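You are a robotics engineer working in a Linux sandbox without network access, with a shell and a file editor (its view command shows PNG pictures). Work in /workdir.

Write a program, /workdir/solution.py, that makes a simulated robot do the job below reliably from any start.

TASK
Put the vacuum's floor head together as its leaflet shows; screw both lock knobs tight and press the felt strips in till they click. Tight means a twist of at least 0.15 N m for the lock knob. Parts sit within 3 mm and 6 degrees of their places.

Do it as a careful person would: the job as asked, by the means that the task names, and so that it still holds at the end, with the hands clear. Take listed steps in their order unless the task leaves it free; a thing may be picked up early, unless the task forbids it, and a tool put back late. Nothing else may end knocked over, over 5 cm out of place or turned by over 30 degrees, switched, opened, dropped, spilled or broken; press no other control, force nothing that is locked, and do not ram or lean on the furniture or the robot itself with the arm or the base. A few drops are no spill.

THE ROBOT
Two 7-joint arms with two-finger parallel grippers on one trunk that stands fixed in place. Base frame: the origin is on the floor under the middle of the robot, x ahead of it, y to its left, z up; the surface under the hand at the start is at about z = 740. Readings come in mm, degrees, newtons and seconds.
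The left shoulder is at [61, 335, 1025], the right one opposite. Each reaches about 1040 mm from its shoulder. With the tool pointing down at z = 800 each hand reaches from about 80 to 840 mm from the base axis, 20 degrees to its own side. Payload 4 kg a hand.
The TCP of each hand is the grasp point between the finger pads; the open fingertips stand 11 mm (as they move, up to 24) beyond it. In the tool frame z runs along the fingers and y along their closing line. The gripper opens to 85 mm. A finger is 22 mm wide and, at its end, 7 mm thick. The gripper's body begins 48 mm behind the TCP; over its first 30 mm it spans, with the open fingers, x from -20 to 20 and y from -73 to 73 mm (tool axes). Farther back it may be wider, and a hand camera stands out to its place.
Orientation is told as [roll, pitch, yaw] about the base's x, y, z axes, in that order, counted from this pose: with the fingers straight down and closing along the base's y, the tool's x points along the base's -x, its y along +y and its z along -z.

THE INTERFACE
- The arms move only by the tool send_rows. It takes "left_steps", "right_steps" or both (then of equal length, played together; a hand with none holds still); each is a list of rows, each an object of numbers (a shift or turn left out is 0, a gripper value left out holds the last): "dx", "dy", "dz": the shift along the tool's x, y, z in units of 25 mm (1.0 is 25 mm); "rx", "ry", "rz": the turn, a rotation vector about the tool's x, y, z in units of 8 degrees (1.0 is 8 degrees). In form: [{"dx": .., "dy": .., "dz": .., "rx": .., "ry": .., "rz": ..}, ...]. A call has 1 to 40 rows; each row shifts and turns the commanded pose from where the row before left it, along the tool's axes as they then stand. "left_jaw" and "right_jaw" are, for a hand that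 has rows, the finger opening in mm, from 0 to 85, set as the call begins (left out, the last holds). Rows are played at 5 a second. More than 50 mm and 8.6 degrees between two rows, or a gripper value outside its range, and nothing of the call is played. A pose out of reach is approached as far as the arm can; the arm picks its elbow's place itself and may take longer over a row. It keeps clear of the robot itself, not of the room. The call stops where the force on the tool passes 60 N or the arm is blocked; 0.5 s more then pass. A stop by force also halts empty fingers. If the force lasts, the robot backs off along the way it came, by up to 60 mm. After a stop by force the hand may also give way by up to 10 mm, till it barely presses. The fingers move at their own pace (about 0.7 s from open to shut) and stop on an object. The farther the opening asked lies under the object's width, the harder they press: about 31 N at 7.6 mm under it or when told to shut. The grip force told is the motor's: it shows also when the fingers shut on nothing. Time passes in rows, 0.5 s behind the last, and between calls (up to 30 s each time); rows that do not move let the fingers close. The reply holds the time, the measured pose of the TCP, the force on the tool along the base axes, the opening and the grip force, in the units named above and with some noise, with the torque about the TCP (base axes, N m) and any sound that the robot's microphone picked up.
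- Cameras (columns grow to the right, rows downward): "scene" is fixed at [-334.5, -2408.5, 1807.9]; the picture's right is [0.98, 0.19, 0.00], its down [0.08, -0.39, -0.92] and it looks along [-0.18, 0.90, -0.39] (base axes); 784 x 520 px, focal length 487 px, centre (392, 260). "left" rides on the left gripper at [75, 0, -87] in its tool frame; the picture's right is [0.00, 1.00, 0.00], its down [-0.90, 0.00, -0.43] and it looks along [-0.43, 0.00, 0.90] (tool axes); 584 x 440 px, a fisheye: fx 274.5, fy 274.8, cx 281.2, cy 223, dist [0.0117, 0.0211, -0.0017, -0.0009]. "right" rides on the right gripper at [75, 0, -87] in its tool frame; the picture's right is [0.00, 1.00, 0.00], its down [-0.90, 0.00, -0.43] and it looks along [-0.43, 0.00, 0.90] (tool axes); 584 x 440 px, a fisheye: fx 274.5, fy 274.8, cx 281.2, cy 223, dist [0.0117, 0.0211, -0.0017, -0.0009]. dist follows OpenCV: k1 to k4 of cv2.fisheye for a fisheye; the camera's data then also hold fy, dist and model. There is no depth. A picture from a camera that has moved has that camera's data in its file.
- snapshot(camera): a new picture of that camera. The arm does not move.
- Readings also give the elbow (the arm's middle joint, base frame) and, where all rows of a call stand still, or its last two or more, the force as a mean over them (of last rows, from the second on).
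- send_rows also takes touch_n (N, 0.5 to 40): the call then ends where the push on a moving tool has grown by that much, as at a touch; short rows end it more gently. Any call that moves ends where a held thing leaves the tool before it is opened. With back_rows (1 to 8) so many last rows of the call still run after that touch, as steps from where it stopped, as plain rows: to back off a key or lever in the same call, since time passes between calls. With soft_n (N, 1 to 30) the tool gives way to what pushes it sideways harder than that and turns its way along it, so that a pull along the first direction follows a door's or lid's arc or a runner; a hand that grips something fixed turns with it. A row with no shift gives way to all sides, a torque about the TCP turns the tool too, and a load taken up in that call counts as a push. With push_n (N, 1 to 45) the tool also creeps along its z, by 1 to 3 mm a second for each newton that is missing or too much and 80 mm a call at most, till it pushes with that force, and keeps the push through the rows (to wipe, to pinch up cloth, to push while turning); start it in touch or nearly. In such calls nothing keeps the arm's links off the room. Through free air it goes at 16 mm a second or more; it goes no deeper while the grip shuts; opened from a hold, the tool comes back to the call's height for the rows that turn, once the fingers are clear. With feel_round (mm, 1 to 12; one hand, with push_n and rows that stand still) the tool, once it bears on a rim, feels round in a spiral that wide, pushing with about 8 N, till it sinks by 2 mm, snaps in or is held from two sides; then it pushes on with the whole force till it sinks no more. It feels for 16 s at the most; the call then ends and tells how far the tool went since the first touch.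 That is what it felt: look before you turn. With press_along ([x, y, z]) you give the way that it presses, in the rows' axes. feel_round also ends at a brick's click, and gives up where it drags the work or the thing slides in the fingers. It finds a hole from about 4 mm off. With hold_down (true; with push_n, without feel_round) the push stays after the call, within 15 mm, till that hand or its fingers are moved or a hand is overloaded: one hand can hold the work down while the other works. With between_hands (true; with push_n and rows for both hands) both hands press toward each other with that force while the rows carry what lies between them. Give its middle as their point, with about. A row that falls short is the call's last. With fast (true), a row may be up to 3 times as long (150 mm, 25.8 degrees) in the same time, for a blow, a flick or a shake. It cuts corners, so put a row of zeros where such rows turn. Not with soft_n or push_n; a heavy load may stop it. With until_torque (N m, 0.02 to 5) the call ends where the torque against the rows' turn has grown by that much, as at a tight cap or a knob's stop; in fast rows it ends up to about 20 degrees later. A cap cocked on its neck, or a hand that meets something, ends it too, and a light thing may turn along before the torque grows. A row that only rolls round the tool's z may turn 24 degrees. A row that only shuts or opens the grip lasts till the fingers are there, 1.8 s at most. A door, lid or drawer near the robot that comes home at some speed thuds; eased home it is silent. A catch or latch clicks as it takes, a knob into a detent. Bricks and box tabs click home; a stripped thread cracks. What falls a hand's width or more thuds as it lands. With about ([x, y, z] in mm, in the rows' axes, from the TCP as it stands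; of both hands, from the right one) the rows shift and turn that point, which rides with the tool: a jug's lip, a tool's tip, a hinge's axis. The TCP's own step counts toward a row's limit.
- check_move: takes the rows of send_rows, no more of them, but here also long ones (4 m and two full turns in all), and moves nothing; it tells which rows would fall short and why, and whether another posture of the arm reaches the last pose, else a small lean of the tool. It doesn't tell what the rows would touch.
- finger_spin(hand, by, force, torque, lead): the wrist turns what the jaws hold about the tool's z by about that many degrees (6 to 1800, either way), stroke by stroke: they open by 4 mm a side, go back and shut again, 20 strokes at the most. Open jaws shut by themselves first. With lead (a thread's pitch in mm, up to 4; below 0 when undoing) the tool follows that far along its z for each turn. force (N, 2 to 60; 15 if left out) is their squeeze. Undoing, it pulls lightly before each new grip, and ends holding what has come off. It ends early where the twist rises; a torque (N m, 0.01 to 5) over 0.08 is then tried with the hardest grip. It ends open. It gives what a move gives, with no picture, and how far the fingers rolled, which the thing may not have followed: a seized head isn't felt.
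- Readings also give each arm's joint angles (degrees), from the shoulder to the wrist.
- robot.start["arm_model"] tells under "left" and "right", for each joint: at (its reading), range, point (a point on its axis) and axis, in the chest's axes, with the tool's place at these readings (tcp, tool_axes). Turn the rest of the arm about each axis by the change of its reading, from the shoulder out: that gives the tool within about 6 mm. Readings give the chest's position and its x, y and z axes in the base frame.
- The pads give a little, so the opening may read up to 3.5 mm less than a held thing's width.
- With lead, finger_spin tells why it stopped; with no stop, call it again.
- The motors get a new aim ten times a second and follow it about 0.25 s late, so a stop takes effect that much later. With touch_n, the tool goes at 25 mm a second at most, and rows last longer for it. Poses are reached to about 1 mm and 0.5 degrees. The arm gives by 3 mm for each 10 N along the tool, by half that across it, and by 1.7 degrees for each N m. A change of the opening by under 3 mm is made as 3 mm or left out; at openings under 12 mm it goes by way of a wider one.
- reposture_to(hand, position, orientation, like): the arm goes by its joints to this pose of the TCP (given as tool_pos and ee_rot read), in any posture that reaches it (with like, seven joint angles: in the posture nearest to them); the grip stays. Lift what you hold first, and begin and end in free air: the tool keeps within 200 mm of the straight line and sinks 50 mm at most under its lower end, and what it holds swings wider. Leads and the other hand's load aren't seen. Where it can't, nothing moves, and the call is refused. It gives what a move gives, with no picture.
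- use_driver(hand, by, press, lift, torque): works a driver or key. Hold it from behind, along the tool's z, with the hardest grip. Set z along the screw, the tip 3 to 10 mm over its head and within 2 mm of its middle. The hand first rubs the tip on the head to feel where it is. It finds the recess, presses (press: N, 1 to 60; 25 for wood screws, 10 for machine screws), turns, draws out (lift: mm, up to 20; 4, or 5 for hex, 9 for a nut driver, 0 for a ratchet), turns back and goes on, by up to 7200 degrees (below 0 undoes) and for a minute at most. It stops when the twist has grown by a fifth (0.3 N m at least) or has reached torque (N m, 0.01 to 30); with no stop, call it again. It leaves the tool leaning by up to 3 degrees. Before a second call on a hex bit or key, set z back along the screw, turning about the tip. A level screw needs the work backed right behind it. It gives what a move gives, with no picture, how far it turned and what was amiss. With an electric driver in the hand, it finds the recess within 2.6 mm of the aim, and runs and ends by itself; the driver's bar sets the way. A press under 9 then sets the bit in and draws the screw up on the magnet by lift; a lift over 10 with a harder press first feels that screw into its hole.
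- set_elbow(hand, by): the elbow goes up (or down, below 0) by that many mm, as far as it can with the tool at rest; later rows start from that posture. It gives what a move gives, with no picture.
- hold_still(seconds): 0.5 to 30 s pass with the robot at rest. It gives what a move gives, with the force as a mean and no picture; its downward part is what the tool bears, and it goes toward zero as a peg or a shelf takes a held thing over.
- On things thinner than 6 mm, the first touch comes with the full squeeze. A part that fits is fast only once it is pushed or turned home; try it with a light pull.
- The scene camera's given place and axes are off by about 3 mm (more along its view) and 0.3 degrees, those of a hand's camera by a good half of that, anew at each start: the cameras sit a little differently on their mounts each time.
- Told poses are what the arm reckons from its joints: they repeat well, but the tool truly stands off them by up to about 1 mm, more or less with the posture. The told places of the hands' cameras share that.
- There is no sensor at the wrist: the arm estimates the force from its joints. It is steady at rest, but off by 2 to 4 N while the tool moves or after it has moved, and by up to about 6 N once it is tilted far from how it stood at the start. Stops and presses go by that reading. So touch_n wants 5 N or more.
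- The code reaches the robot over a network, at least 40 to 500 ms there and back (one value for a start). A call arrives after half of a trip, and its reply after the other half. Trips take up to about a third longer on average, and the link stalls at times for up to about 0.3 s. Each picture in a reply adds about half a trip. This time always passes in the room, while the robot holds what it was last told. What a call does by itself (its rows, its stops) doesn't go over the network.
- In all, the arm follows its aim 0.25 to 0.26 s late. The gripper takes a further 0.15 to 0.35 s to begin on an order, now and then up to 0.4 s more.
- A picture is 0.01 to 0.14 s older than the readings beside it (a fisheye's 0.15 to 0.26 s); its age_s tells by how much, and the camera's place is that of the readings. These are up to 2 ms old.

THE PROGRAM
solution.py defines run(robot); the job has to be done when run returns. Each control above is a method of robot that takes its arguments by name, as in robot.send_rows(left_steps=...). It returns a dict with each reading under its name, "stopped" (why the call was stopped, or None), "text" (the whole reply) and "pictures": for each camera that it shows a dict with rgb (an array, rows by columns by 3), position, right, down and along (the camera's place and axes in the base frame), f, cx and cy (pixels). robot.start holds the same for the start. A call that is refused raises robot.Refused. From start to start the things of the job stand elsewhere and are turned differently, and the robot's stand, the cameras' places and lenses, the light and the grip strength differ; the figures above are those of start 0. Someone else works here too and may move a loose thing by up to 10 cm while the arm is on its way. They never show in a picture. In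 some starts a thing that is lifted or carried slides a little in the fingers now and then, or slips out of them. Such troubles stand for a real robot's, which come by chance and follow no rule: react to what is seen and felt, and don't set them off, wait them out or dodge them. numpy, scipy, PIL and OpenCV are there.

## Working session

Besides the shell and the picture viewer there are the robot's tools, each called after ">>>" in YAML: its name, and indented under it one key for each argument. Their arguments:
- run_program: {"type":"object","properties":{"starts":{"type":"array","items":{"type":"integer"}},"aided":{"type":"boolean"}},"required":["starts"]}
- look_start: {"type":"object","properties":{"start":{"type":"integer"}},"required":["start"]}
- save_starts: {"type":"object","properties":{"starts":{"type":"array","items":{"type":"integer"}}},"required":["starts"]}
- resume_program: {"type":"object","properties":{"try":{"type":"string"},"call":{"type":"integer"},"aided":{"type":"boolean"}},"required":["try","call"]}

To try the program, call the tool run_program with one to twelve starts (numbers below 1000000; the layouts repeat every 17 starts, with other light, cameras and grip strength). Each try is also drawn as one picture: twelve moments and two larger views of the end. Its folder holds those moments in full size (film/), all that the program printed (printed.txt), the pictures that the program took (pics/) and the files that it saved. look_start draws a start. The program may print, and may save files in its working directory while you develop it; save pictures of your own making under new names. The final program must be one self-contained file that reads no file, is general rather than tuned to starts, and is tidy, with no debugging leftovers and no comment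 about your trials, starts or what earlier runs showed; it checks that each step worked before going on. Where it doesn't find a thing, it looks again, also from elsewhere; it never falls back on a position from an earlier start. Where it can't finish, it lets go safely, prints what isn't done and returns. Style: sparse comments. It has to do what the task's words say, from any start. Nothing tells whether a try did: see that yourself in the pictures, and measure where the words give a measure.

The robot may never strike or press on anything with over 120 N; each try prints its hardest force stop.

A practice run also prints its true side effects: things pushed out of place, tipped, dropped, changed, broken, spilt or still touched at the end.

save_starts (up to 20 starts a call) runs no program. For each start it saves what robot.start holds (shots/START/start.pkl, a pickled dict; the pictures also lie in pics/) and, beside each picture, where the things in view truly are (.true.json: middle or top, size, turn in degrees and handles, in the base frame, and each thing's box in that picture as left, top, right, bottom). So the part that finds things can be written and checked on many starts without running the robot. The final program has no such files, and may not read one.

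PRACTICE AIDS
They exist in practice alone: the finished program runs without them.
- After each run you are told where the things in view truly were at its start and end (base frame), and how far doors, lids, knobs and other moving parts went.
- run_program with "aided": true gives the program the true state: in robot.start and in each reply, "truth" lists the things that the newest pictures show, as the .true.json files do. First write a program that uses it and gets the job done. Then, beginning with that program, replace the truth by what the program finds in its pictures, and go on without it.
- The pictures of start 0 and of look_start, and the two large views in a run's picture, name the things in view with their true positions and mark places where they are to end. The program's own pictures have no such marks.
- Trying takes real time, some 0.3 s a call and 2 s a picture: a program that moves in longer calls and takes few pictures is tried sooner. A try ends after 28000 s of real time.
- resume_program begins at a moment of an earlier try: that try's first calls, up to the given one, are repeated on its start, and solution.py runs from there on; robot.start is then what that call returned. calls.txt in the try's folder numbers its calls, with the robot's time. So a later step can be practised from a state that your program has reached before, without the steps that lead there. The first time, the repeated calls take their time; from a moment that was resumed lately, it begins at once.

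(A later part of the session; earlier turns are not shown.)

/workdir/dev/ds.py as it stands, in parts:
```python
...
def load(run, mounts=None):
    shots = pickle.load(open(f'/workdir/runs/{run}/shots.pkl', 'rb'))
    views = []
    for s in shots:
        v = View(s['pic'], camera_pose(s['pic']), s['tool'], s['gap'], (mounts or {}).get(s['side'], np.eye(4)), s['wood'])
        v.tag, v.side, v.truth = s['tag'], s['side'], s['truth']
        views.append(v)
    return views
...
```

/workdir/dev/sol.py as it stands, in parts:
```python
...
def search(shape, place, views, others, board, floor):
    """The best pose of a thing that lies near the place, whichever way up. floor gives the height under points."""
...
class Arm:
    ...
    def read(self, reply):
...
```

View /workdir/runs/014_start53/film.png

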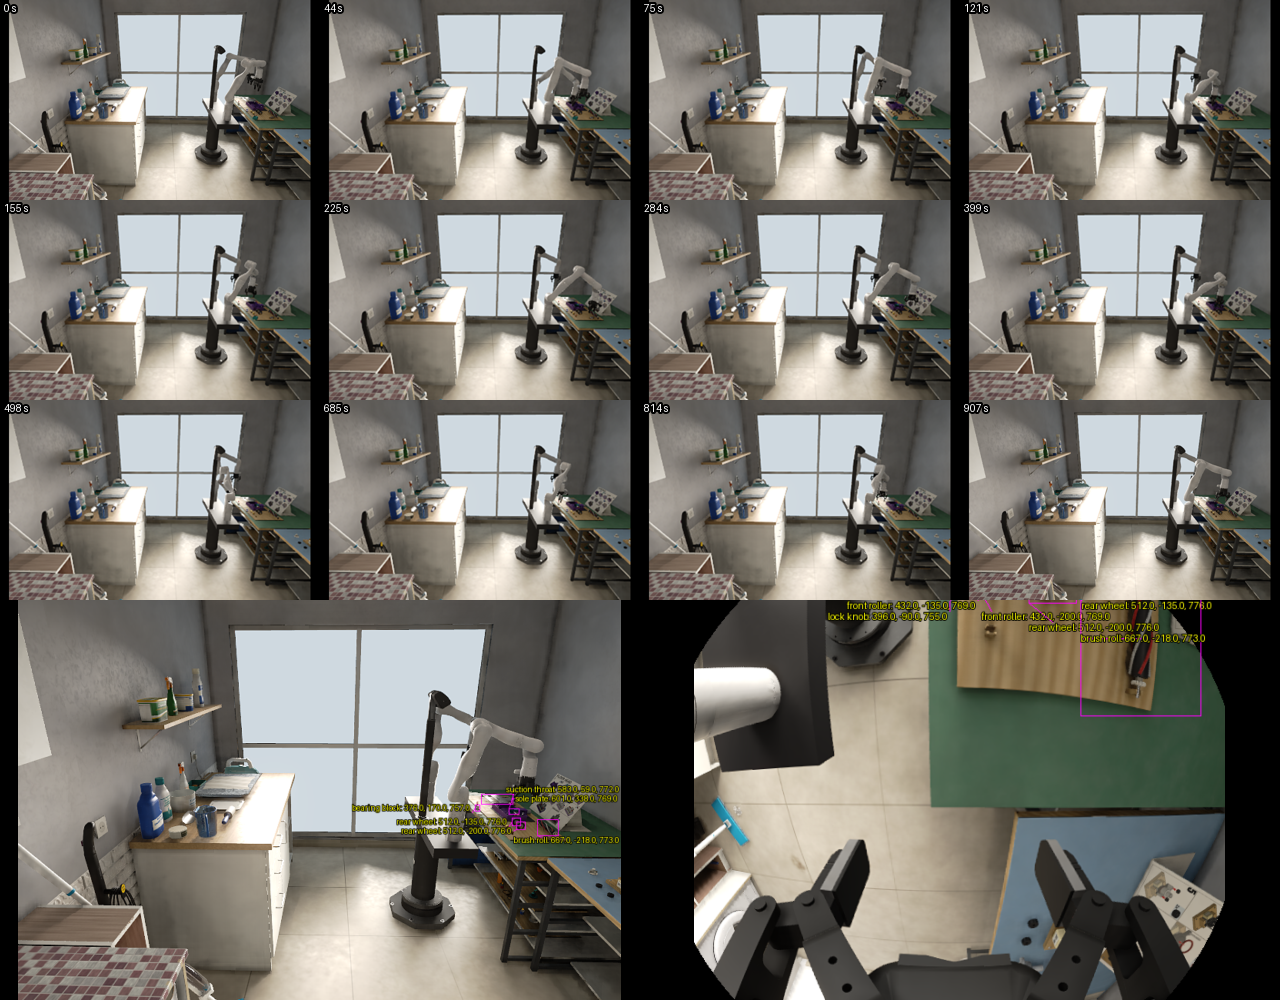

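```bash
cd /workdir/runs/014_start53; grep "^#23[6-9]\|^#24[0-2]\|^#258" trace.txt | cut -c1-230; sed -n 238,244p calls.txt; grep -n "check_move" /workdir/dev/e*.py | head -5; awk '/GO brush motor/{c++} c>=1 && c<=1' log.txt | cut -c1-200
```

```text
#237 right 32 to [365.26  90.9  837.79] aim [0. 0. 0.] at [0.43 0.79 0.11] [ 0.06  0.06 -0.  ] lag [0. 0. 0.] F [-0.4 -0.1  0.2] q [57.6, 47.2, 7.1, 75.1, -5.5, 68.0, -146.3] 
#240 right 16 to [277.43 120.69 825.58] aim [ 5.75 -1.21 27.73] at [ 5.75 -1.21 27.73] [ 2.92  1.01 -2.83] lag [0. 0. 0.] F [-2.8  0.6  1.3] q [89.5, 52.6, 8.9, 77.5, 31.2, 75.6, -125.9] 
#242 right 7 to [266.45 131.48 875.13] aim [0. 0. 0.] at [-0.07  0.51  0.08] [ 0.11  0.06 -0.03] lag [0. 0. 0.] F [-2.6 -0.3  0.9] q [84.0, 52.1, -4.9, 73.6, 38.9, 84.2, -131.0] 
#258 right 39 to [277.5  120.89 825.59] aim [ 2.19 -0.5  26.82] at [ 2.19 -0.5  26.82] [ 4.48 -1.73 -4.92] lag [0. 0. 0.] F [-1.3 -0.1  2.2] q [67.4, 59.6, -37.0, 76.0, 61.1, 96.0, 30.8] 
238 489.1 s hold_still
239 489.4 s snapshot
240 498.4 s send_rows
241 500.6 s send_rows
242 503.4 s send_rows
243 508.8 s send_rows
244 510.6 s hold_still
#110 t218 ==== GO brush motor real 531
#116 t234 refined brush motor @[ 604.8 -308.   747.7] y-78.4 err[-0.79 -1.59 -1.25] dyaw -0.4 tilt 0/0 true[598, -308, 759] (0.76 0.70 7800.09)
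#116 t234 plan brush motor True right 25.40 49.40 0.07 0.00 [  0.     0.    32.28  -0.    -0.   -90.  ] [574.28  -3.05 767.71]
#119 t241 before grip brush motor @[ 604.6 -308.   747.8] y-78.6 err[-1.08 -1.53 -1.24] dyaw -0.6 tilt 0/0 true[598, -308, 759] 0.89 0.76 [0.3  0.36]
#125 t250 at grip [ 0.09  0.17 -0.05 -0.16 -0.03  0.04] None
#126 t253 gripped 26.00 32.60 [-1.5  0.6  0.5] [ 0.19 -0.33  0.25  0.24 -0.03 -0.36]
#128 t255 true in hand [-7.48 -1.4  20.72]
#128 t255 in hand brush motor @[ 603.4 -309.6  747.1] y-79.1 err[-2.23 -1.   -1.88] dyaw -0.1 tilt 0/0 true[598, -310, 759] [-2.25 -0.86  0.07 -0.01 -0.44  0.06] 0.66
#130 t259    stop  stopped in row 7 (right hand): the held thing left the tool; the commanded pose is now the measured one
#130 t259 TROUBLE the right hand did not get there: stopped in row 7 (right hand): the held thing left the tool; the commanded pose is now the measured one
#138 t278 review [-0.27 -0.4   0.03 -0.03  0.   -0.05] [-0.2  -0.37 -0.17 -0.05 -0.03 -0.  ] 0.75 @[549.2  58.6 751. ] y-0.1 err[-0.79 -1.44  0.06] dyaw -0.1 tilt 0/0 true[591, 60, 778]
#138 t278   still in suction throat 0.83 0.70 5504.33
```

```bash
cd /workdir/runs; for s in 53 56 57 59 60 61 64 65 66; do echo "== $s"; grep "  stop \|reply" 014_start$s/log.txt | grep -v "hold_still\|finger_spin" | cut -c1-220 | head -12; done
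```

```text
== 53
#130 t259    stop  stopped in row 7 (right hand): the held thing left the tool; the commanded pose is now the measured one
== 56
#547 t1297    stop  the twist at the wrist rose to the torque asked for
#548 t1310    stop  the twist at the wrist rose to the torque asked for
#583 t1559    stop  the twist at the wrist rose to the torque asked for
#584 t1571    stop  the twist at the wrist rose to the torque asked for
#656 t1719    reply send_rows ['heard: snap']
#756 t1945    reply send_rows ['heard: snap']
== 57
#689 t1373    stop  stopped in row 16 (left hand): the held thing left the tool; the commanded pose is now the measured one
== 59
#261 t590    stop  stopped in row 4 (right hand): the held thing left the tool; the commanded pose is now the measured one
#307 t687    stop  stopped in row 5 (right hand): the held thing left the tool; the commanded pose is now the measured one
== 60
== 61
#486 t1152    stop  the twist at the wrist rose to the torque asked for
#487 t1164    stop  the twist at the wrist rose to the torque asked for
#522 t1410    stop  the twist at the wrist rose to the torque asked for
#523 t1423    stop  the twist at the wrist rose to the torque asked for
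#593 t1558    reply send_rows ['heard: snap']
#633 t1627    reply send_rows ['heard: snap']
== 64
#235 t486    stop  stopped in row 20 (right hand): the held thing left the tool; the commanded pose is now the measured one
== 65
#1221 t2512    stop  the grip shut on nothing
#1299 t2878    stop  the twist at the wrist rose to the torque asked for
#1300 t2890    stop  the twist at the wrist rose to the torque asked for
#1357 t3198    stop  the twist at the wrist rose to the torque asked for
#1358 t3211    stop  the twist at the wrist rose to the torque asked for
#1400 t3287    reply send_rows ['heard: snap']
#1440 t3359    reply send_rows ['heard: snap']
== 66
#98 t243    stop  stopped in row 5 (right hand): the held thing left the tool; the commanded pose is now the measured one
#591 t1362    stop  the twist at the wrist rose to the torque asked for
#592 t1374    stop  the twist at the wrist rose to the torque asked for
#657 t1687    stop  the twist at the wrist rose to the torque asked for
#658 t1699    stop  the twist at the wrist rose to the torque asked for
#698 t1770    reply send_rows ['heard: snap']
#738 t1843    reply send_rows ['heard: snap']
```

```bash
cd /workdir/runs/014_start59; grep -v "candidate\|still in\|true in hand" log.txt | sed -n '5,200p' | sed 's/ dyaw/ dy/; s/true\[/T[/' | cut -c1-175 | awk '/GO suction/{c++} c>=1' | head -75
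```

```text
#80 t178 ==== GO suction throat real 521
#86 t220 refined suction throat @[ 493.9 -217.3  748.6] y122.9 err[-1.09  0.76  0.03] dy -0.1 tilt 0/0 T[495, -218, 766] (0.89 0.76 16702.09)
#86 t220 plan suction throat True right 37.80 61.80 0.16 0.00 [  10.      0.     40.12   -0.     -0.   -180.  ] [481.55  60.38 754.73]
#89 t225 before grip suction throat @[ 493.7 -217.3  748.6] y122.9 err[73.73 46.7   0.02] dy -0.1 tilt 0/0 T[420, -264, 766] -0.99 0.01 [0.19 0.01]
#89 t225 TROUBLE the suction throat is no longer where it was
#97 t241 review [-0.3  -0.11  0.01 -0.02  0.    0.13] [-0.22 -0.12 -0.14 -0.04  0.01  0.09] 0.77 @[448.3  60.3 750.6] y-0.0 err[-0.67  0.33 -0.41] dy -0.0 tilt 0/0 T[490, 60, 
#97 t241 ==== GO suction throat real 563
#103 t254 refined suction throat @[ 495.6 -216.4  748.6] y121.3 err[75.61 47.61 -0.  ] dy -1.7 tilt 0/0 T[420, -264, 766] (-0.99 0.00 -14612.88)
#106 t263 searched suction throat @[ 493.  -234.3  768.2] y-94.5 err[69.74 46.5  -1.19] dy -37.5 tilt 101/0 T[420, -264, 766] (-0.99 0.01 -17326.98)
#106 t263 TROUBLE the suction throat is no longer where it was
#114 t288 review [-0.01  0.03 -0.02 -0.03 -0.   -0.02] [ 0.04 -0.05 -0.08 -0.01  0.    0.01] 0.74 @[448.4  60.3 750.5] y-0.0 err[-0.63  0.27 -0.5 ] dy -0.0 tilt 0/0 T[490, 60,
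#114 t288 ==== GO suction throat real 595
#132 t325 searched suction throat @[ 419.1 -262.8  749. ] y123.2 err[-0.87  1.26  0.41] dy 0.2 tilt 0/0 T[420, -264, 766] (0.92 0.75 25005.12)
#138 t341 refined suction throat @[ 419.  -262.9  748.9] y123.3 err[-0.96  1.19  0.25] dy 0.3 tilt 0/0 T[420, -264, 766] (0.91 0.77 16939.56)
#138 t341 plan suction throat True right 37.80 61.80 0.21 0.00 [10.    0.   40.12  0.   -0.    0.  ] [481.36  60.27 754.51]
#141 t348 before grip suction throat @[ 419.2 -262.7  748.8] y123.1 err[-0.78  1.43  0.18] dy 0.1 tilt 0/0 T[420, -264, 766] 0.95 0.84 [0.31 0.16]
#147 t356 at grip [ 0.15  0.6   0.16  0.22 -0.19 -0.04] None
#148 t359 gripped 38.00 38.20 [-0.5  1.1 -0.3] [ 0.15  0.6   0.26  0.22 -0.19 -0.04]
#150 t360 in hand suction throat @[ 419.3 -262.2  748.8] y123.0 err[-0.56  1.7   0.15] dy 0.0 tilt 0/0 T[420, -264, 766] [ 0.85 -0.1   0.25  0.16 -0.61  0.08] 0.74
#154 t372 in hand suction throat @[479.4  59.9 798.3] y-0.0 err[-0.51 -0.02 -0.26] dy -0.0 tilt 1/0 T[480, 60, 816] [ 0.27  0.07 -0.    0.21  0.42 -0.03] 0.76
#154 t372 shell [ 0.24 -0.01  0.45 -0.02  0.05  0.06] 0.80 @[448.6  60.3 751. ] y0.1 err[-0.38  0.31 -0.08] dy 0.1 tilt 0/0 T[490, 60, 778]
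#158 t377 at entry [-0.3   0.13  0.51  0.13  0.09 -0.09] None
#159 t380 down (0 0) -0.38 [ 0.1  0.6 -0.5] [ 0.31  0.13 -0.38 -0.07 -0.11 -0.1 ] stopped in row 15 (right hand): the force on the tool change
#164 t388 shell [-0.01  0.04 -0.1  -0.01  0.03 -0.04] 0.77 @[448.6  60.3 750.8] y0.0 err[-0.37  0.33 -0.2 ] dy 0.0 tilt 0/0 T[490, 60, 778]
#164 t388 seated suction throat @[481.7  60.7 754.9] y-0.2 err[-0.38  0.68  0.35] dy -0.2 tilt 0/0 T[482, 60, 772] [ 0.03  0.4   0.14  0.15 -0.11 -0.19] 0.82
#164 t388 ==== GO brush motor real 672
#211 t487 searched brush motor @[ 298.3 -357.9  745.4] y25.4 err[-0.96  1.48 -1.14] dy -2.6 tilt 17/16 T[303, -369, 754] (0.51 0.63 8342.54)
#217 t503 refined brush motor @[ 297.2 -358.5  745.4] y26.4 err[-1.59  1.17 -1.12] dy -1.6 tilt 16/16 T[303, -369, 754] (0.48 0.63 5181.77)
#220 t512 searched brush motor @[ 297.2 -358.7  745.2] y27.2 err[-1.52  1.18 -1.15] dy -0.8 tilt 15/16 T[303, -369, 754] (0.55 0.64 8139.90)
#220 t512 plan brush motor False right 25.40 49.40 15.15 0.00 [  0.     0.    32.28  -0.    -0.   -90.  ] [ 462.92 -269.59  748.73]
#224 t527 before grip brush motor @[ 297.  -358.9  745.2] y26.6 err[-1.76  0.94 -1.18] dy -1.4 tilt 15/16 T[303, -369, 754] 0.33 0.72 [0.34 0.62]
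#230 t536 at grip [-0.15 -0.13 -0.06  0.13 -0.02 -0.02] None
#231 t538 gripped 26.40 32.00 [ 0.1 -0.8 -1.5] [-0.13  0.    0.06 -0.24 -0.21 -0.13]
#233 t540 in hand brush motor @[ 296.5 -359.1  745.2] y25.8 err[-1.42  0.65 -1.15] dy -1.2 tilt 15/16 T[302, -369, 754] [ 0.06 -0.02  0.06 -0.23 -0.21  0.71] 0.59
#240 t552 set down 1.07 stopped in row 11 (right hand): the force on the tool change
#242 t556 ==== GO brush motor real 790
#248 t568 refined brush motor @[ 463.1 -268.7  748.5] y20.5 err[-1.14  0.99 -0.47] dy -0.5 tilt 0/0 T[467, -277, 759] (0.75 0.66 6994.39)
#248 t568 plan brush motor True right 25.40 49.40 0.08 0.00 [  0.     0.    32.28  -0.    -0.   -90.  ] [473.64  -1.67 767.3 ]
#251 t576 before grip brush motor @[ 463.  -268.8  748.4] y21.0 err[-1.17  0.95 -0.57] dy -0.0 tilt 0/0 T[467, -277, 759] 0.84 0.77 [0.11 0.51]
#257 t584 at grip [-0.18 -0.12  0.22 -0.41  0.14  0.04] None
#258 t587 gripped 26.10 31.20 [-0.6  0.5 -0.7] [-0.14 -0.22  0.22 -0.31  0.24  0.14]
#260 t588 in hand brush motor @[ 462.8 -270.   748.2] y21.1 err[-1.4  -0.21 -0.77] dy 0.1 tilt 0/0 T[467, -277, 759] [-0.71 -0.21  0.21 -0.08 -0.    0.05] 0.68
#261 t590    stop  stopped in row 4 (right hand): the held thing left the tool; the commanded pose is now the measured one
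#261 t590 TROUBLE the brush motor did not come up: stopped in row 4 (right hand): the held thing left the tool; the commanded pose is now the measured one
#269 t606 review [-0.22 -0.03 -0.01 -0.05 -0.02 -0.01] [-0.18 -0.07 -0.27 -0.06 -0.03 -0.01] 0.75 @[448.5  60.3 750.5] y-0.0 err[-0.56  0.28 -0.45] dy -0.0 tilt 0/0 T[490, 60,
#269 t606 ==== GO brush motor real 826
#287 t649 searched brush motor @[ 463.  -268.8  748.1] y20.5 err[-1.26  0.87 -0.9 ] dy -0.5 tilt 0/0 T[467, -277, 759] (0.65 0.54 9451.97)
#293 t667 refined brush motor @[ 462.6 -268.7  748. ] y21.1 err[-1.55  1.   -0.98] dy 0.1 tilt 0/0 T[467, -277, 759] (0.75 0.65 7019.06)
#293 t667 plan brush motor True right 25.40 49.40 0.09 0.00 [ 0.    0.   32.28  0.   -0.   90.  ] [473.45  -1.75 767.03]
#296 t671 before grip brush motor @[ 463.  -268.2  748.2] y20.8 err[-1.23  1.42 -0.87] dy -0.2 tilt 0/0 T[467, -277, 759] 0.72 0.53 [0.54 0.38]
#302 t680 at grip [ 0.46 -0.47 -0.23 -0.3   0.16 -0.02] None
#303 t682 gripped 26.10 38.50 [-1.1  1.4 -2.1] [ 0.37 -0.5  -0.22 -0.3   0.16 -0.12]
#305 t684 in hand brush motor @[ 462.3 -268.   748.5] y20.7 err[-0.96  1.58 -0.61] dy -0.3 tilt 1/0 T[466, -277, 759] [ 0.59 -0.14 -0.08  0.   -0.2   0.04] 0.46
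#307 t687    stop  stopped in row 5 (right hand): the held thing left the tool; the commanded pose is now the measured one
#307 t687 TROUBLE the right hand did not get there: stopped in row 5 (right hand): the held thing left the tool; the commanded pose is now the measured one
#315 t707 review [-0.1   0.06 -0.03 -0.04 -0.02 -0.02] [-0.16  0.04 -0.1  -0.01 -0.01 -0.02] 0.74 @[448.3  60.3 750.4] y-0.0 err[-0.71  0.28 -0.56] dy -0.0 tilt 0/0 T[490, 60,
#315 t707 ==== GO brush motor real 900
#333 t749 searched brush motor @[ 460.7 -267.1  747.5] y10.6 err[-0.9   0.2  -1.52] dy -0.4 tilt 0/0 T[463, -275, 759] (0.66 0.59 9400.56)
#339 t767 refined brush motor @[ 460.5 -266.8  747.8] y10.3 err[-1.09  0.47 -1.25] dy -0.7 tilt 0/0 T[463, -275, 759] (0.75 0.66 6957.42)
#339 t767 plan brush motor True right 25.40 49.40 0.08 0.00 [  0.     0.    32.28  -0.    -0.   -90.  ] [473.26  -1.72 766.93]
#342 t775 before grip brush motor @[ 460.4 -267.6  747.7] y10.7 err[-1.16 -0.3  -1.3 ] dy -0.3 tilt 0/0 T[463, -275, 759] 0.85 0.73 [0.77 0.36]
#348 t784 at grip [ 0.32  0.16 -0.63 -0.12  0.29  0.04] None
#349 t786 gripped 26.10 38.50 [-0.7  1.4 -1.7] [ 0.26 -0.06 -0.33 -0.12  0.29  0.04]
#351 t788 in hand brush motor @[ 460.2 -268.   747.9] y11.0 err[-0.3  -0.72 -1.12] dy -0.0 tilt 0/0 T[462, -275, 759] [-0.2  -0.05 -0.03  0.    0.21 -0.23] 0.75
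#355 t796 in hand brush motor @[472.   -0.7 797.2] y0.2 err[-0.9  -0.59 -0.86] dy 0.2 tilt 0/0 T[473, -8, 808] [ 0.23 -0.17 -0.1   0.01  0.44  0.12] 0.75
#355 t796 shell [-0.05  0.14  0.26 -0.04  0.03  0.01] 0.70 @[448.2  60.4 750.7] y-0.0 err[-0.75  0.43 -0.33] dy -0.0 tilt 0/0 T[490, 60, 778]
#359 t800 at entry [ 0.62 -0.02 -0.93 -0.12  0.06  0.13] None
#360 t804 down (0 0) -0.32 [-0.3  0.6 -0.9] [ 0.13 -0.32 -0.32 -0.02  0.06  0.13] stopped in row 14 (right hand): the force on the tool change
#365 t811 shell [-0.04 -0.2  -0.13 -0.05  0.03 -0.01] 0.71 @[448.2  60.2 750.6] y-0.0 err[-0.77  0.25 -0.44] dy -0.0 tilt 0/0 T[490, 60, 778]
#365 t811 seated brush motor @[473.1  -1.5 767.1] y-0.2 err[-0.86 -0.35 -0.96] dy -0.2 tilt 0/0 T[474, -9, 778] [-0.09  0.24 -0.05  0.26  0.27 -0.21] 0.61
#365 t811 ==== GO idler gear real 978
#374 t832 refined idler gear @[ 331.  -269.4  768.7] y0.3 err[-1.04  0.58 -0.32] dy 0.3 tilt 0/15 T[332, -270, 769] (0.77 0.76 1265.10)
#374 t832 plan idler gear True left 5.80 11.80 0.00 0.00 [  -6.    0.   31.   -0.   -0. -180.] [454.7  -33.73 777.12]
#377 t836 before grip idler gear @[ 330.8 -269.8  768.7] y1.2 err[-1.24  0.21 -0.33] dy 1.2 tilt 0/15 T[332, -270, 769] 0.75 0.85 [0.42 0.91]
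#384 t846 at grip [-0.44  0.22 -0.77 -0.07 -0.   -0.11] None
```

```bash
cd /workdir/runs/014_start59; cat > /workdir/dev/lg.sh <<'EOF'
#!/bin/bash
# lg.sh run from to [width]
grep -v "candidate\|still in\|true in hand" /workdir/runs/$1/log.txt | awk -v a=$2 -v b=$3 '{n=substr($1,2)+0} n>=a && n<=b' | sed 's/ dyaw/ dy/; s/true\[/T[/; s/stopped in row \([0-9]*\).*/STOP\1/; s/  */ /g; s/\[ /[/g; s/ \]/]/g; s/ tilt 0\/0//; s/^\(#[0-9]*\) t[0-9]*/\1/' | cut -c1-${4:-150}
EOF
chmod +x /workdir/dev/lg.sh; /workdir/dev/lg.sh 014_start59 384 810 | grep "GO\|TROUB\|plan\|shell\|review\|down\|seated" | head -70
```

```text
#391 shell [0.38 0.23 -0. -0. -0.01 -0.05] 0.76 @[448.6 60.5 750.6] y-0.1 err[-0.39 0.45 -0.37] dy -0.1 T[490, 60, 778]
#396 down (0 0) 0.93 [0.2 2.6 0.6] [0.01 -0.47 0.93 -0.24 -0.1 -0.11] STOP15
#401 shell [-0.25 0.11 0.03 -0.02 0.01 -0.01] 0.77 @[448.4 60.6 750.7] y-0.1 err[-0.63 0.57 -0.34] dy -0.1 T[490, 60, 778]
#401 seated idler gear @[455. -33.7 777.2] y-0.2 err[-0.04 -0.66 -0.78] dy -0.2 tilt 0/15 T[455, -33, 778] [0.24 -0.28 0.03 -0.08 0. -0.11] 0.73
#401 ==== GO bearing block real 1030
#407 plan bearing block True left 22 46 0.04 0.00 [0. -0.5 51.97 -0. -0. -90.] [430.2 -49.34 754.69]
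#423 shell [0.41 -0.05 0.13 -0.02 0.03 -0.08] 0.76 @[448.8 60.6 750.8] y-0.2 err[-0.21 0.47 -0.2] dy -0.2 T[490, 60, 778]
#428 down (0 0) 0.27 [0.6 1.9 0.9] [-0.61 -0.09 0.27 0.06 -0.05 -0.25] STOP20
#433 shell [-0. 0.1 -0.17 -0.03 0.05 0.06] 0.79 @[448.8 60.7 750.7] y-0.1 err[-0.19 0.63 -0.34] dy -0.1 T[490, 60, 778]
#433 seated bearing block @[430.9 -49.1 754.8] y-0.6 err[-0.08 0.66 0.29] dy 0.4 tilt 1/0 T[431, -50, 772] [0.31 0.19 0.08 0.91 0.02 -0.52] 0.79
#433 ==== GO bearing block real 1086
#444 plan bearing block False left 12 36 15.04 15.00 [19.07 0. 15.89 -142.8 0. -109.58] [372.86 385.71 759.73]
#463 set down 1.56 STOP9
#465 ==== GO bearing block real 1151
#475 plan bearing block False right 12 36 44.98 45.00 [-16.08 0. 37.08 68.88 -0. -166.3] [344.21 410.64 748.73]
#495 set down 1.46 STOP11
#497 ==== GO bearing block real 1217
#504 plan bearing block True left 22 46 0.11 0.00 [0. -2.5 51.97 0. -0. 90.] [431.02 170.74 754.76]
#520 shell [-0.48 -0.17 0.05 -0.01 -0.01 0.02] 0.77 @[448.3 60.5 750.8] y-0.1 err[-0.67 0.47 -0.18] dy -0.1 T[490, 60, 778]
#525 down (0 0) -0.02 [1.3 1. 0.1] [-0.17 0.05 -0.02 0.12 0.11 0.01] STOP19
#530 shell [-0.09 0.01 0.2 -0.02 -0.01 -0.08] 0.76 @[448.2 60.5 751.] y-0.2 err[-0.76 0.44 -0.] dy -0.2 T[490, 60, 778]
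#530 seated bearing block @[430.8 171.1 755.1] y-0.2 err[-0.21 0.01 0.57] dy -0.2 T[431, 171, 772] [0.24 0.53 0.18 0.42 -0.04 0.01] 0.70
#530 ==== GO brush roll real 1268
#541 plan brush roll True right 34 50 0.00 0.00 [0. 0. 16.55 -0. -0. -90.] [430.24 60.61 777.45]
#557 shell [1.09 0.42 0.53 0.02 -0.03 0.02] 0.73 @[449.3 61. 751.5] y-0.2 err[0.32 0.85 0.49] dy -0.2 T[490, 60, 778]
#563 down (0 0) -0.19 [-0.7 0.2 1.1] [-0.44 0.51 -0.19 -0.1 -0.61 -0.04] STOP16
#568 shell [-0.01 0.27 -0.05 0.05 -0.01 0.02] 0.73 @[449.3 61.2 751.4] y-0.1 err[0.31 1.11 0.42] dy -0.1 T[490, 60, 778]
#568 seated brush roll @[430.4 60.6 778.] y-0.1 err[0.4 0.6 -0.04] dy -0.1 tilt 0/15 T[430, 60, 778] [-0.91 -0.65 0.05 0.38 0. 0.] 0.62
#568 ==== GO rear wheel real 1335
#574 plan rear wheel True right 13.80 37.80 0.05 0.00 [0. 0. 32.73 -0. -0. -180.] [539.22 23. 786.22]
#590 shell [0.15 0.68 0.12 0.02 -0.01 0.02] 0.71 @[449.5 61.9 751.5] y-0.1 err[0.46 1.79 0.54] dy -0.1 T[490, 60, 778]
#598 down (0 0) 0.41 [1.1 0.7 -0.9] [-0.63 -0.09 0.41 -0.11 -0.2 0.03] STOP15
#603 shell [-0.27 -0.04 -0.15 -0.01 -0.04 0.09] 0.67 @[449.2 61.8 751.4] y-0.0 err[0.16 1.82 0.41] dy -0.0 T[490, 60, 778]
#603 seated rear wheel @[538.6 24.4 786.4] y-0.6 err[0.62 1.4 0.43] dy -0.6 tilt 1/15 T[538, 23, 786] [-0.52 0.6 0.19 0.57 -0. -0.56] 0.59
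#603 ==== GO rear wheel real 1397
#609 plan rear wheel True right 13.80 37.80 0.12 0.00 [0. 0. 32.73 -0. -0. -180.] [539.18 99.8 786.24]
#627 shell [0.58 1.38 -0.07 -0. 0. 0.02] 0.16 @[449.7 63.2 751.4] y-0.0 err[31.74 -57.78 0.37] dy -19.0 T[459, 121, 778]
#627 TROUBLE the shell is no longer where it was
#634 set down 7.96 STOP4
#644 review [-28.21 46.94 -0.01 -0.03 -0.02 19.41] [-28.21 46.97 -0.19 -0.03 -0.04 19.34] 0.72 @[421. 108.8 751.3] y19.3 err[0.64 1.39 0.28] dy 0.3 T[
#644 ==== GO rear wheel real 1505
#656 plan rear wheel False left 47.60 71.60 22.75 16.00 [0. 4.88 17. -12.56 12.56 89.36] [411.17 -134.49 775.73]
#675 set down 7.01 STOP5
#677 ==== GO rear wheel real 1562
#686 plan rear wheel False left 47.60 71.60 19.31 23.00 [0. 6.91 16.28 -18.04 18.04 88.68] [411.17 -134.49 775.73]
#705 set down 6.81 STOP5
#707 ==== GO rear wheel real 1614
#716 plan rear wheel False left 47.60 71.60 25.94 16.00 [0. 4.88 17. -12.56 12.56 89.36] [411.17 -134.49 775.73]
#717 TROUBLE the left hand cannot get there: it found no way there; nothing moved
#727 review [-0.92 -0.59 -0.02 -0.04 -0.01 -0.05] [-0.91 -0.57 -0.5 -0.07 -0.03 -0.01] 0.74 @[420.3 108. 750.8] y19.3 err[-0.02 0.56 -0.22] dy 0.3 T[4
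#727 ==== GO rear wheel real 1651
#736 plan rear wheel False left 47.60 71.60 26.04 16.00 [0. 4.88 17. -12.56 -12.56 -89.36] [411.17 -134.49 775.73]
#738 TROUBLE the left hand cannot get there: it found no way there; nothing moved
#748 review [0.12 -0.1 0.03 -0.07 0.04 0.04] [-0.1 -0.12 -0.16 -0.1 0.03 -0.] 0.73 @[420.3 107.8 750.6] y19.3 err[-0.06 0.43 -0.42] dy 0.3 T[459, 121,
#748 ==== GO rear wheel real 1693
#757 plan rear wheel False left 13.80 23.80 34.29 0.00 [0. 0. 32.73 0. -0. 0.] [411.17 -134.49 775.73]
#758 TROUBLE the left hand cannot get there: it found no way there; nothing moved
#768 review [0.37 0.39 -0.04 -0.05 -0.02 -0.15] [0.25 0.18 -0.12 -0.06 -0.02 -0.01] 0.74 @[420.4 108.1 750.5] y19.3 err[0.1 0.65 -0.5] dy 0.3 T[459, 1
#768 ==== GO rear wheel real 1734
#777 plan rear wheel False left 13.80 23.80 34.67 0.00 [0. 0. 32.73 -0. -0. -180.] [411.17 -134.49 775.73]
#778 TROUBLE the left hand cannot get there: it found no way there; nothing moved
#788 review [-0.41 -0.24 -0.05 -0.05 0. -0.12] [-0.31 -0.17 0.11 -0.06 0. -0.] 0.74 @[420.2 107.8 750.6] y19.3 err[-0.12 0.39 -0.41] dy 0.3 T[459, 121
#788 ==== GO rear wheel real 1773
#797 plan rear wheel False left 47.60 63.60 39.35 5.00 [0. 1.54 17.62 -3.93 3.93 89.94] [411.17 -134.49 775.73]
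#798 TROUBLE the left hand cannot get there: it found no way there; nothing moved
#808 review [0.16 0.02 -0.07 -0.06 0.01 -0.12] [0.2 0.22 -0.02 -0.07 0. 0.02] 0.74 @[420.3 108.1 750.6] y19.3 err[-0.02 0.68 -0.43] dy 0.3 T[459, 121,
```

```bash
cd /workdir/runs/014_start59; /workdir/dev/lg.sh 014_start59 603 634 170; grep "^#6[0-2][0-9] " trace.txt | sed 's/  */ /g; s/\[ /[/g' | cut -c1-200; grep -n "^6[12][0-9] " calls.txt | head -0; ls pics | tail -50 | head -3
```

```text
#603 shell [-0.27 -0.04 -0.15 -0.01 -0.04 0.09] 0.67 @[449.2 61.8 751.4] y-0.0 err[0.16 1.82 0.41] dy -0.0 T[490, 60, 778]
#603 seated rear wheel @[538.6 24.4 786.4] y-0.6 err[0.62 1.4 0.43] dy -0.6 tilt 1/15 T[538, 23, 786] [-0.52 0.6 0.19 0.57 -0. -0.56] 0.59
#603 ==== GO rear wheel real 1397
#609 refined rear wheel @[411.5 -133.9 775.8] y-0.4 err[0.53 1.06 -0.2] dy -0.4 tilt 0/15 T[411, -135, 776] (0.64 0.68 6008.17)
#609 plan rear wheel True right 13.80 37.80 0.12 0.00 [0. 0. 32.73 -0. -0. -180.] [539.18 99.8 786.24]
#612 before grip rear wheel @[411.7 -133.8 775.8] y-1.1 err[0.71 1.2 -0.25] dy -1.1 tilt 0/15 T[411, -135, 776] 0.84 0.83 [0.23 0.68]
#618 at grip [-0.19 -0.37 -0.06 0.3 -0. -0.21] None
#619 gripped 13.90 29.90 [-0.2 1.1 -1.7] [-0.18 -0.37 -0.06 0.3 -0. 0.29]
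#621 in hand rear wheel @[411.7 -134.5 775.9] y-0.7 err[0.65 0.53 -0.11] dy 0.3 tilt 0/15 T[411, -135, 776] [1. 0.4 -0. 0.11 0. -0.03] 0.80
#627 in hand rear wheel @[539.2 100.1 830.6] y0.1 err[0.15 1.12 0.55] dy 0.1 tilt 0/15 T[539, 99, 830] [0.25 -0.24 -0.64 0.01 0. -0.03] 0.69
#627 shell [0.58 1.38 -0.07 -0. 0. 0.02] 0.16 @[449.7 63.2 751.4] y-0.0 err[31.74 -57.78 0.37] dy -19.0 T[459, 121, 778]
#627 TROUBLE the shell is no longer where it was
#634 set down 7.96 STOP4
#600 right 7 to [539.63 24.15 849.04] aim [0. 0. 0.] at [-1.35 0.12 0.39] [0.06 -0.21 0.01] lag [1.54 -0.36 -0.03] F [-0.5 0. -2.3] q [67.7, 78.6, 98.6, 70.3, 98.3, -101.6, -175.6] 
#601 right 2 to [539.63 24.15 849.04] aim [0. 0. 0.] at [-1.25 -0.08 0.19] [0.06 -0.11 -0.09] lag [1.54 -0.36 -0.03] F [-0.5 0.4 -2.2] q [67.7, 78.6, 98.5, 70.4, 98.3, -101.6, -175.6] 
#604 right 9 to [399.77 -127.76 846.63] aim [0. 0. 0.] at [-1.38 -0.07 -0.91] [0.14 0.04 0.08] lag [0. 0. 0.] F [-0.4 0.7 -1.9] q [78.1, 76.8, 106.1, 114.8, 108.9, -98.6, -170.1] 
#607 right 19 to [410.6 -146.84 846.63] aim [0. 0. 0.] at [-1.02 -0.59 -0.71] [0.2 0.1 -0.12] lag [0. 0. 0.] F [-0.2 0.9 -0.6] q [76.4, 62.3, 91.8, 114.8, 116.0, -80.4, -53.7] 
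#610 right 16 to [411.53 -134.05 833.53] aim [0. 0. 0.] at [-1.55 -0.18 -1.21] [0.18 -0. 0.02] lag [0. 0. 0.] F [-1.6 0.6 -0.9] q [76.6, 74.5, 100.9, 114.4, 108.3, -93.3, -140.5] 
#614 right 3 to [411.71 -133.88 822.48] aim [0. 0. 0.] at [-1.52 -0.15 -1.06] [0.3 -0.11 0.29] lag [0. 0. 0.] F [0.4 1.1 -2.9] q [76.4, 76.0, 100.3, 115.0, 106.7, -93.3, -140.4] 
#615 right 1 to [411.71 -133.87 817.48] aim [0. 0. 0.] at [-1.22 0.44 -1.16] [0.3 -0.11 0.29] lag [0. 0. 0.] F [-0.6 0.9 -0.8] q [76.4, 76.4, 99.7, 115.2, 106.0, -92.9, -140.4] 
#616 right 1 to [412.56 -134.17 814.29] aim [0. 0. 0.] at [-1.28 -0.06 -1.16] [0.41 -0.18 -0. ] lag [0.86 0.29 -0.81] F [-0.9 0.3 -0.6] q [76.2, 76.8, 99.4, 115.2, 105.7, -92.8, -140.8] 
#617 right 1 to [412.86 -133.91 811.54] aim [0. 0. 0.] at [-1.27 -0.13 -1.01] [0.16 -0.15 -0.15] lag [1.15 0.02 -1.06] F [-0.7 1.4 -1.4] q [76.3, 77.2, 99.1, 115.0, 105.6, -92.6, -141.2] 
#618 right 1 to [412.94 -133.78 809.51] aim [0. 0. 0.] at [-1.06 -0.45 -1.08] [-0.08 -0.14 -0.29] lag [1.23 -0.1 -1.03] F [-0.4 0.7 -1.9] q [76.3, 77.3, 98.9, 115.1, 105.3, -92.4, -141.2] 
#622 right 4 to [412.94 -133.78 823.51] aim [0. 0. 0.] at [-1.06 -0.45 -0.68] [-0.08 -0.14 0.21] lag [1.1 -0.36 -1.07] F [-0.8 0.3 -4.2] q [76.5, 75.6, 100.0, 114.4, 107.3, -92.7, -141.2] 
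#623 right 16 to [538.36 100.26 862.91] aim [-35.78 -64.1 17.21] at [-35.78 -64.1 17.21] [0.42 0.1 -0.25] lag [1.1 -0.36 -1.07] F [0.1 1. -3. ] q [71.3, 80.4, 108.1, 74.1, 94.4, -110.1, -175.3] 
#625 right 1 to [538.36 100.26 862.91] aim [0. 0. 0.] at [0.52 -0.3 -0.29] [0.21 0. 0.05] lag [1.1 -0.36 -1.07] F [-0.4 0.2 -0.8] q [55.8, 57.4, 36.9, 54.1, 148.6, -76.7, 154.2] 
#629 right 54 to [410.11 -134.26 823.76] aim [0. 0. 0.] at [0.08 -0.17 -0.74] [0.12 -0.1 -0.23] lag [0. 0. 0.] F [-0.7 1.2 -1.4] q [76.5, 76.6, 101.1, 114.9, 106.8, -94.1, -140.1] 
767_left.json
767_left.png
770_left.json
```

```bash
cd /workdir/runs; for s in 53 56 57 59 60 61 64 65 66; do echo "== $s: $(grep -c reposture 014_start$s/calls.txt) repostures: $(grep reposture 014_start$s/calls.txt | cut -d' ' -f1 | tr '\n' ' ')"; done; cd 014_start59; python3 - <<'EOF'
import re
L=open('trace.txt').read().split('\n')
prev={}
for l in L:
    if not l: continue
    q=eval(re.search(r'q (\[.*?\])',l)[1]); side=l.split()[1]
    at=[float(x) for x in re.search(r'at \[(.*?)\]',l)[1].split()]
    if (side in prev and prev[side][1][5]*q[5]<0) or max(map(abs,at))>5 and 'STOP' not in l:
        print(re.sub(r' +',' ',prev[side][0])[:60], prev[side][1]); print('   ',re.sub(r' +',' ',l)[:110],q)
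    prev[side]=(l,q)
EOF
python3 - <<'EOF'
import pickle,numpy as np
np.set_printoptions(precision=2,suppress=True)
s=pickle.load(open('/workdir/shots/0/start.pkl','rb'))
for side in ('left','right'):
    m=s['arm_model'][side]
    print(side); 
    for k in m: print(k,np.array(m[k]).tolist())
EOF
```

```text
== 53: 0 repostures: 
== 56: 0 repostures: 
== 57: 1 repostures: 585 
== 59: 12 repostures: 368 438 533 538 624 641 650 721 742 762 782 802 
== 60: 1 repostures: 419 
== 61: 1 repostures: 276 
== 64: 1 repostures: 403 
== 65: 5 repostures: 597 867 984 1183 1332 
== 66: 0 repostures: 
#489 right 4 to [354.88 353.44 788.63] aim [0. 0. 0.] at [-0 [59.9, 56.6, -16.1, 89.0, 123.7, 19.0, 58.9]
    #490 right 25 to [352.62 396.3 800.76] aim [0. 0. 0.] at [-0.13 0.16 0.26] [-0.01 -0.13 -0.01] lag [1.15 0.1 0 [62.6, 70.9, 27.0, 50.3, 101.0, -65.3, -76.7]
#534 right 1 to [ 562.04 -229.17 843.03] aim [0. 0. 0.] at [ [41.8, 48.9, 54.4, 90.8, 136.8, -63.5, -83.6]
    #537 right 19 to [ 557.13 -207.79 843.03] aim [-0.74 -1.15 9.59] at [-0.74 -1.15 9.59] [-0.2 -0.22 9.34] lag [ [49.3, 89.4, 117.4, 90.9, 91.1, -117.1, -175.4]
#622 right 4 to [ 412.94 -133.78 823.51] aim [0. 0. 0.] at [ [76.5, 75.6, 100.0, 114.4, 107.3, -92.7, -141.2]
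    #623 right 16 to [538.36 100.26 862.91] aim [-35.78 -64.1 17.21] at [-35.78 -64.1 17.21] [ 0.42 0.1 -0.25] lag [71.3, 80.4, 108.1, 74.1, 94.4, -110.1, -175.3]
#637 right 19 to [471.1 35.92 916.35] aim [0. 0. 0.] at [ 0. [77.0, 63.2, 88.6, 77.4, 116.2, -94.2, -64.2]
    #640 right 22 to [433.36 74.01 916.35] aim [ 7.53 -8.94 0.27] at [ 7.53 -8.94 0.27] [ 0.18 -0.14 27.37] lag [0 [78.4, 80.6, 116.2, 77.6, 94.0, -117.3, -175.4]
#714 left 31 to [ 421.47 -139.11 852.43] aim [0. 0. 0.] at [ [24.3, 74.3, -85.5, 67.2, 73.8, 92.4, 111.6]
    #717 left 17 to [ 408.45 -174.25 823.61] aim [ 2.45 2.05 29.19] at [ 2.45 2.05 29.19] [ 0.33 0.64 -1.02] lag [ [52.6, 76.2, -64.1, 31.6, 74.7, 111.2, 34.6]
#717 left 17 to [ 408.45 -174.25 823.61] aim [ 2.45 2.05 29. [52.6, 76.2, -64.1, 31.6, 74.7, 111.2, 34.6]
    #719 left 7 to [ 406.15 -184.47 879.76] aim [ 4.35 11.57 -25.06] at [ 4.35 11.57 -25.06] [ 0. -0. -0.1] lag [0 [52.7, 76.0, -64.1, 31.5, 74.6, 111.3, 34.7]
#719 left 7 to [ 406.15 -184.47 879.76] aim [ 4.35 11.57 -25 [52.7, 76.0, -64.1, 31.5, 74.6, 111.3, 34.7]
    #720 left 24 to [408.76 95.35 915.53] aim [ 0.74 -158.55 -36.13] at [ 0.74 -158.55 -36.13] [ 15.63 6.66 -89.22 [27.8, 60.1, -64.7, 73.3, 58.9, 92.0, -40.1]
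#734 left 31 to [ 428.36 -155.22 839.93] aim [0. 0. 0.] at [ [27.6, 69.0, -70.6, 63.7, 62.6, 83.2, 117.3]
    #738 left 41 to [ 408.36 -173.86 823.1 ] aim [ 1.54 0.66 28.1 ] at [ 1.54 0.66 28.1 ] [-0.04 0.02 -0.13] lag [ [53.8, 73.5, -52.2, 32.6, 63.9, 107.3, -145.3]
#738 left 41 to [ 408.36 -173.86 823.1 ] aim [ 1.54 0.66 28. [53.8, 73.5, -52.2, 32.6, 63.9, 107.3, -145.3]
    #740 left 7 to [ 404.95 -185.38 878.16] aim [ 4.85 12.18 -27.06] at [ 4.85 12.18 -27.06] [0. 0. 0.] lag [0. 0. [53.8, 73.5, -52.2, 32.6, 63.9, 107.3, -145.3]
#740 left 7 to [ 404.95 -185.38 878.16] aim [ 4.85 12.18 -27 [53.8, 73.5, -52.2, 32.6, 63.9, 107.3, -145.3]
    #741 left 11 to [408.06 94.56 915.03] aim [ 0.24 -155.96 -35.83] at [ 0.24 -155.96 -35.83] [12.82 -8. 16.87] l [26.8, 61.1, -67.5, 74.5, 61.0, 92.9, -148.3]
#755 left 31 to [ 428.31 -155.13 840.23] aim [0. 0. 0.] at [ [27.4, 69.2, -71.5, 63.8, 63.3, 83.5, 116.8]
    #758 left 9 to [ 386.82 -178.53 828.74] aim [10.98 6.23 25.06] at [10.98 6.23 25.06] [-5.63 5.24 1.21] lag [0. [47.8, 69.8, -62.9, 56.0, 75.8, 100.5, 111.2]
#758 left 9 to [ 386.82 -178.53 828.74] aim [10.98 6.23 25.0 [47.8, 69.8, -62.9, 56.0, 75.8, 100.5, 111.2]
    #760 left 7 to [ 387.68 -181.16 880.62] aim [ 10.02 7.56 -25.82] at [ 10.02 7.56 -25.82] [-0. -0. -0.1] lag [0 [47.9, 69.7, -62.9, 55.7, 75.8, 100.6, 111.4]
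#760 left 7 to [ 387.68 -181.16 880.62] aim [ 10.02 7.56 -25 [47.9, 69.7, -62.9, 55.7, 75.8, 100.6, 111.4]
    #761 left 37 to [407.99 94.42 914.88] aim [ -11.19 -266.42 -60.48] at [ -11.19 -266.42 -60.48] [ -8.76 -30.51  [47.9, 69.6, -62.8, 56.3, 75.8, 100.5, 110.6]
#775 left 31 to [ 428.34 -155.26 840.48] aim [0. 0. 0.] at [ [27.6, 68.6, -70.0, 63.8, 61.8, 82.7, 117.5]
    #778 left 28 to [ 386.56 -179.05 828.53] aim [10.04 5.65 23.87] at [10.04 5.65 23.87] [ 9.74 18.23 -32.7 ] lag [49.1, 68.6, -58.7, 55.6, 72.8, 98.8, -28.9]
#778 left 28 to [ 386.56 -179.05 828.53] aim [10.04 5.65 23. [49.1, 68.6, -58.7, 55.6, 72.8, 98.8, -28.9]
    #780 left 7 to [ 386.31 -182.49 879.07] aim [ 10.49 9.19 -26.47] at [ 10.49 9.19 -26.47] [-0.04 0.09 -0.09] la [49.0, 68.6, -58.7, 55.6, 72.8, 98.8, -28.9]
#780 left 7 to [ 386.31 -182.49 879.07] aim [ 10.49 9.19 -26 [49.0, 68.6, -58.7, 55.6, 72.8, 98.8, -28.9]
    #781 left 18 to [408.18 94.65 914.76] aim [ -11.58 -264.45 -60.96] at [ -11.58 -264.45 -60.96] [ 30.71 2.23 -1 [48.4, 68.2, -58.9, 56.5, 72.3, 98.6, -30.1]
#795 left 31 to [ 428.32 -155.08 840.16] aim [0. 0. 0.] at [ [27.5, 68.8, -70.5, 63.9, 62.5, 83.0, 117.1]
    #798 left 17 to [ 387.29 -179.9 822.71] aim [10.81 6. 30.89] at [10.81 6. 30.89] [ 1.79 14.98 -17.38] lag [0.  [51.4, 69.6, -57.1, 52.0, 73.2, 101.4, 45.4]
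#798 left 17 to [ 387.29 -179.9 822.71] aim [10.81 6. 30.89] [51.4, 69.6, -57.1, 52.0, 73.2, 101.4, 45.4]
    #800 left 7 to [ 387.38 -184.23 879.65] aim [ 10.72 10.33 -26.05] at [ 10.72 10.33 -26.05] [0. 0. 0.] lag [0.  [51.4, 69.6, -57.1, 52.0, 73.2, 101.4, 45.5]
#800 left 7 to [ 387.38 -184.23 879.65] aim [ 10.72 10.33 -2 [51.4, 69.6, -57.1, 52.0, 73.2, 101.4, 45.5]
    #801 left 28 to [407.93 94.4 914.87] aim [ -8.63 -255. -57.57] at [ -8.63 -255. -57.57] [ 32.61 25.93 -164.03] [48.5, 68.1, -58.5, 56.4, 72.4, 100.2, 34.7]
left
at [13.33, 20.99, -25.21, 76.99, 8.84, 83.94, 141.97]
range [[-175.0, 175.0], [-126.0, 126.0], [-175.0, 175.0], [2.0, 145.0], [-175.0, 175.0], [-117.0, 117.0], [-175.0, 175.0]]
point [[60.0, 330.0, -128.4], [61.2, 335.2, 0.0], [136.0, 324.1, 196.4], [205.6, 301.7, 393.8], [365.1, 169.0, 372.8], [448.0, 104.1, 361.6], [448.0, 103.9, 194.1]]
axis [[0.0, 0.0, -1.0], [0.2306, 0.9731, 0.0], [0.3486, -0.0826, 0.9336], [0.5955, 0.7887, -0.1526], [0.7837, -0.6122, -0.1056], [0.6156, 0.7881, 0.0002], [0.0002, 0.0001, -1.0]]
slides [False, False, False, False, False, False, False]
tcp [448.0, 104.0, 52.1]
tool_axes [[-1.0, -0.0006, -0.0002], [-0.0006, 1.0, 0.0001], [0.0002, 0.0001, -1.0]]
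right
at [-40.66, 36.38, -82.69, 88.74, 36.15, 86.62, 137.25]
range [[-175.0, 175.0], [-126.0, 126.0], [-175.0, 175.0], [2.0, 145.0], [-175.0, 175.0], [-117.0, 117.0], [-175.0, 175.0]]
point [[60.0, -330.0, -128.4], [56.5, -334.1, 0.0], [147.0, -420.2, 169.4], [238.3, -497.6, 342.5], [387.9, -352.6, 334.2], [465.5, -280.7, 328.1], [465.6, -280.6, 160.6]]
axis [[0.0, 0.0, 1.0], [0.6516, 0.7585, 0.0], [-0.45, 0.3865, -0.8051], [-0.5228, 0.6168, 0.5884], [-0.7337, -0.677, 0.0578], [-0.6782, 0.7349, -0.0007], [-0.0013, -0.0003, 1.0]]
slides [False, False, False, False, False, False, False]
tcp [465.8, -280.5, 18.6]
tool_axes [[-1.0, 0.0008, -0.0013], [0.0008, 1.0, 0.0003], [0.0013, 0.0003, -1.0]]
```

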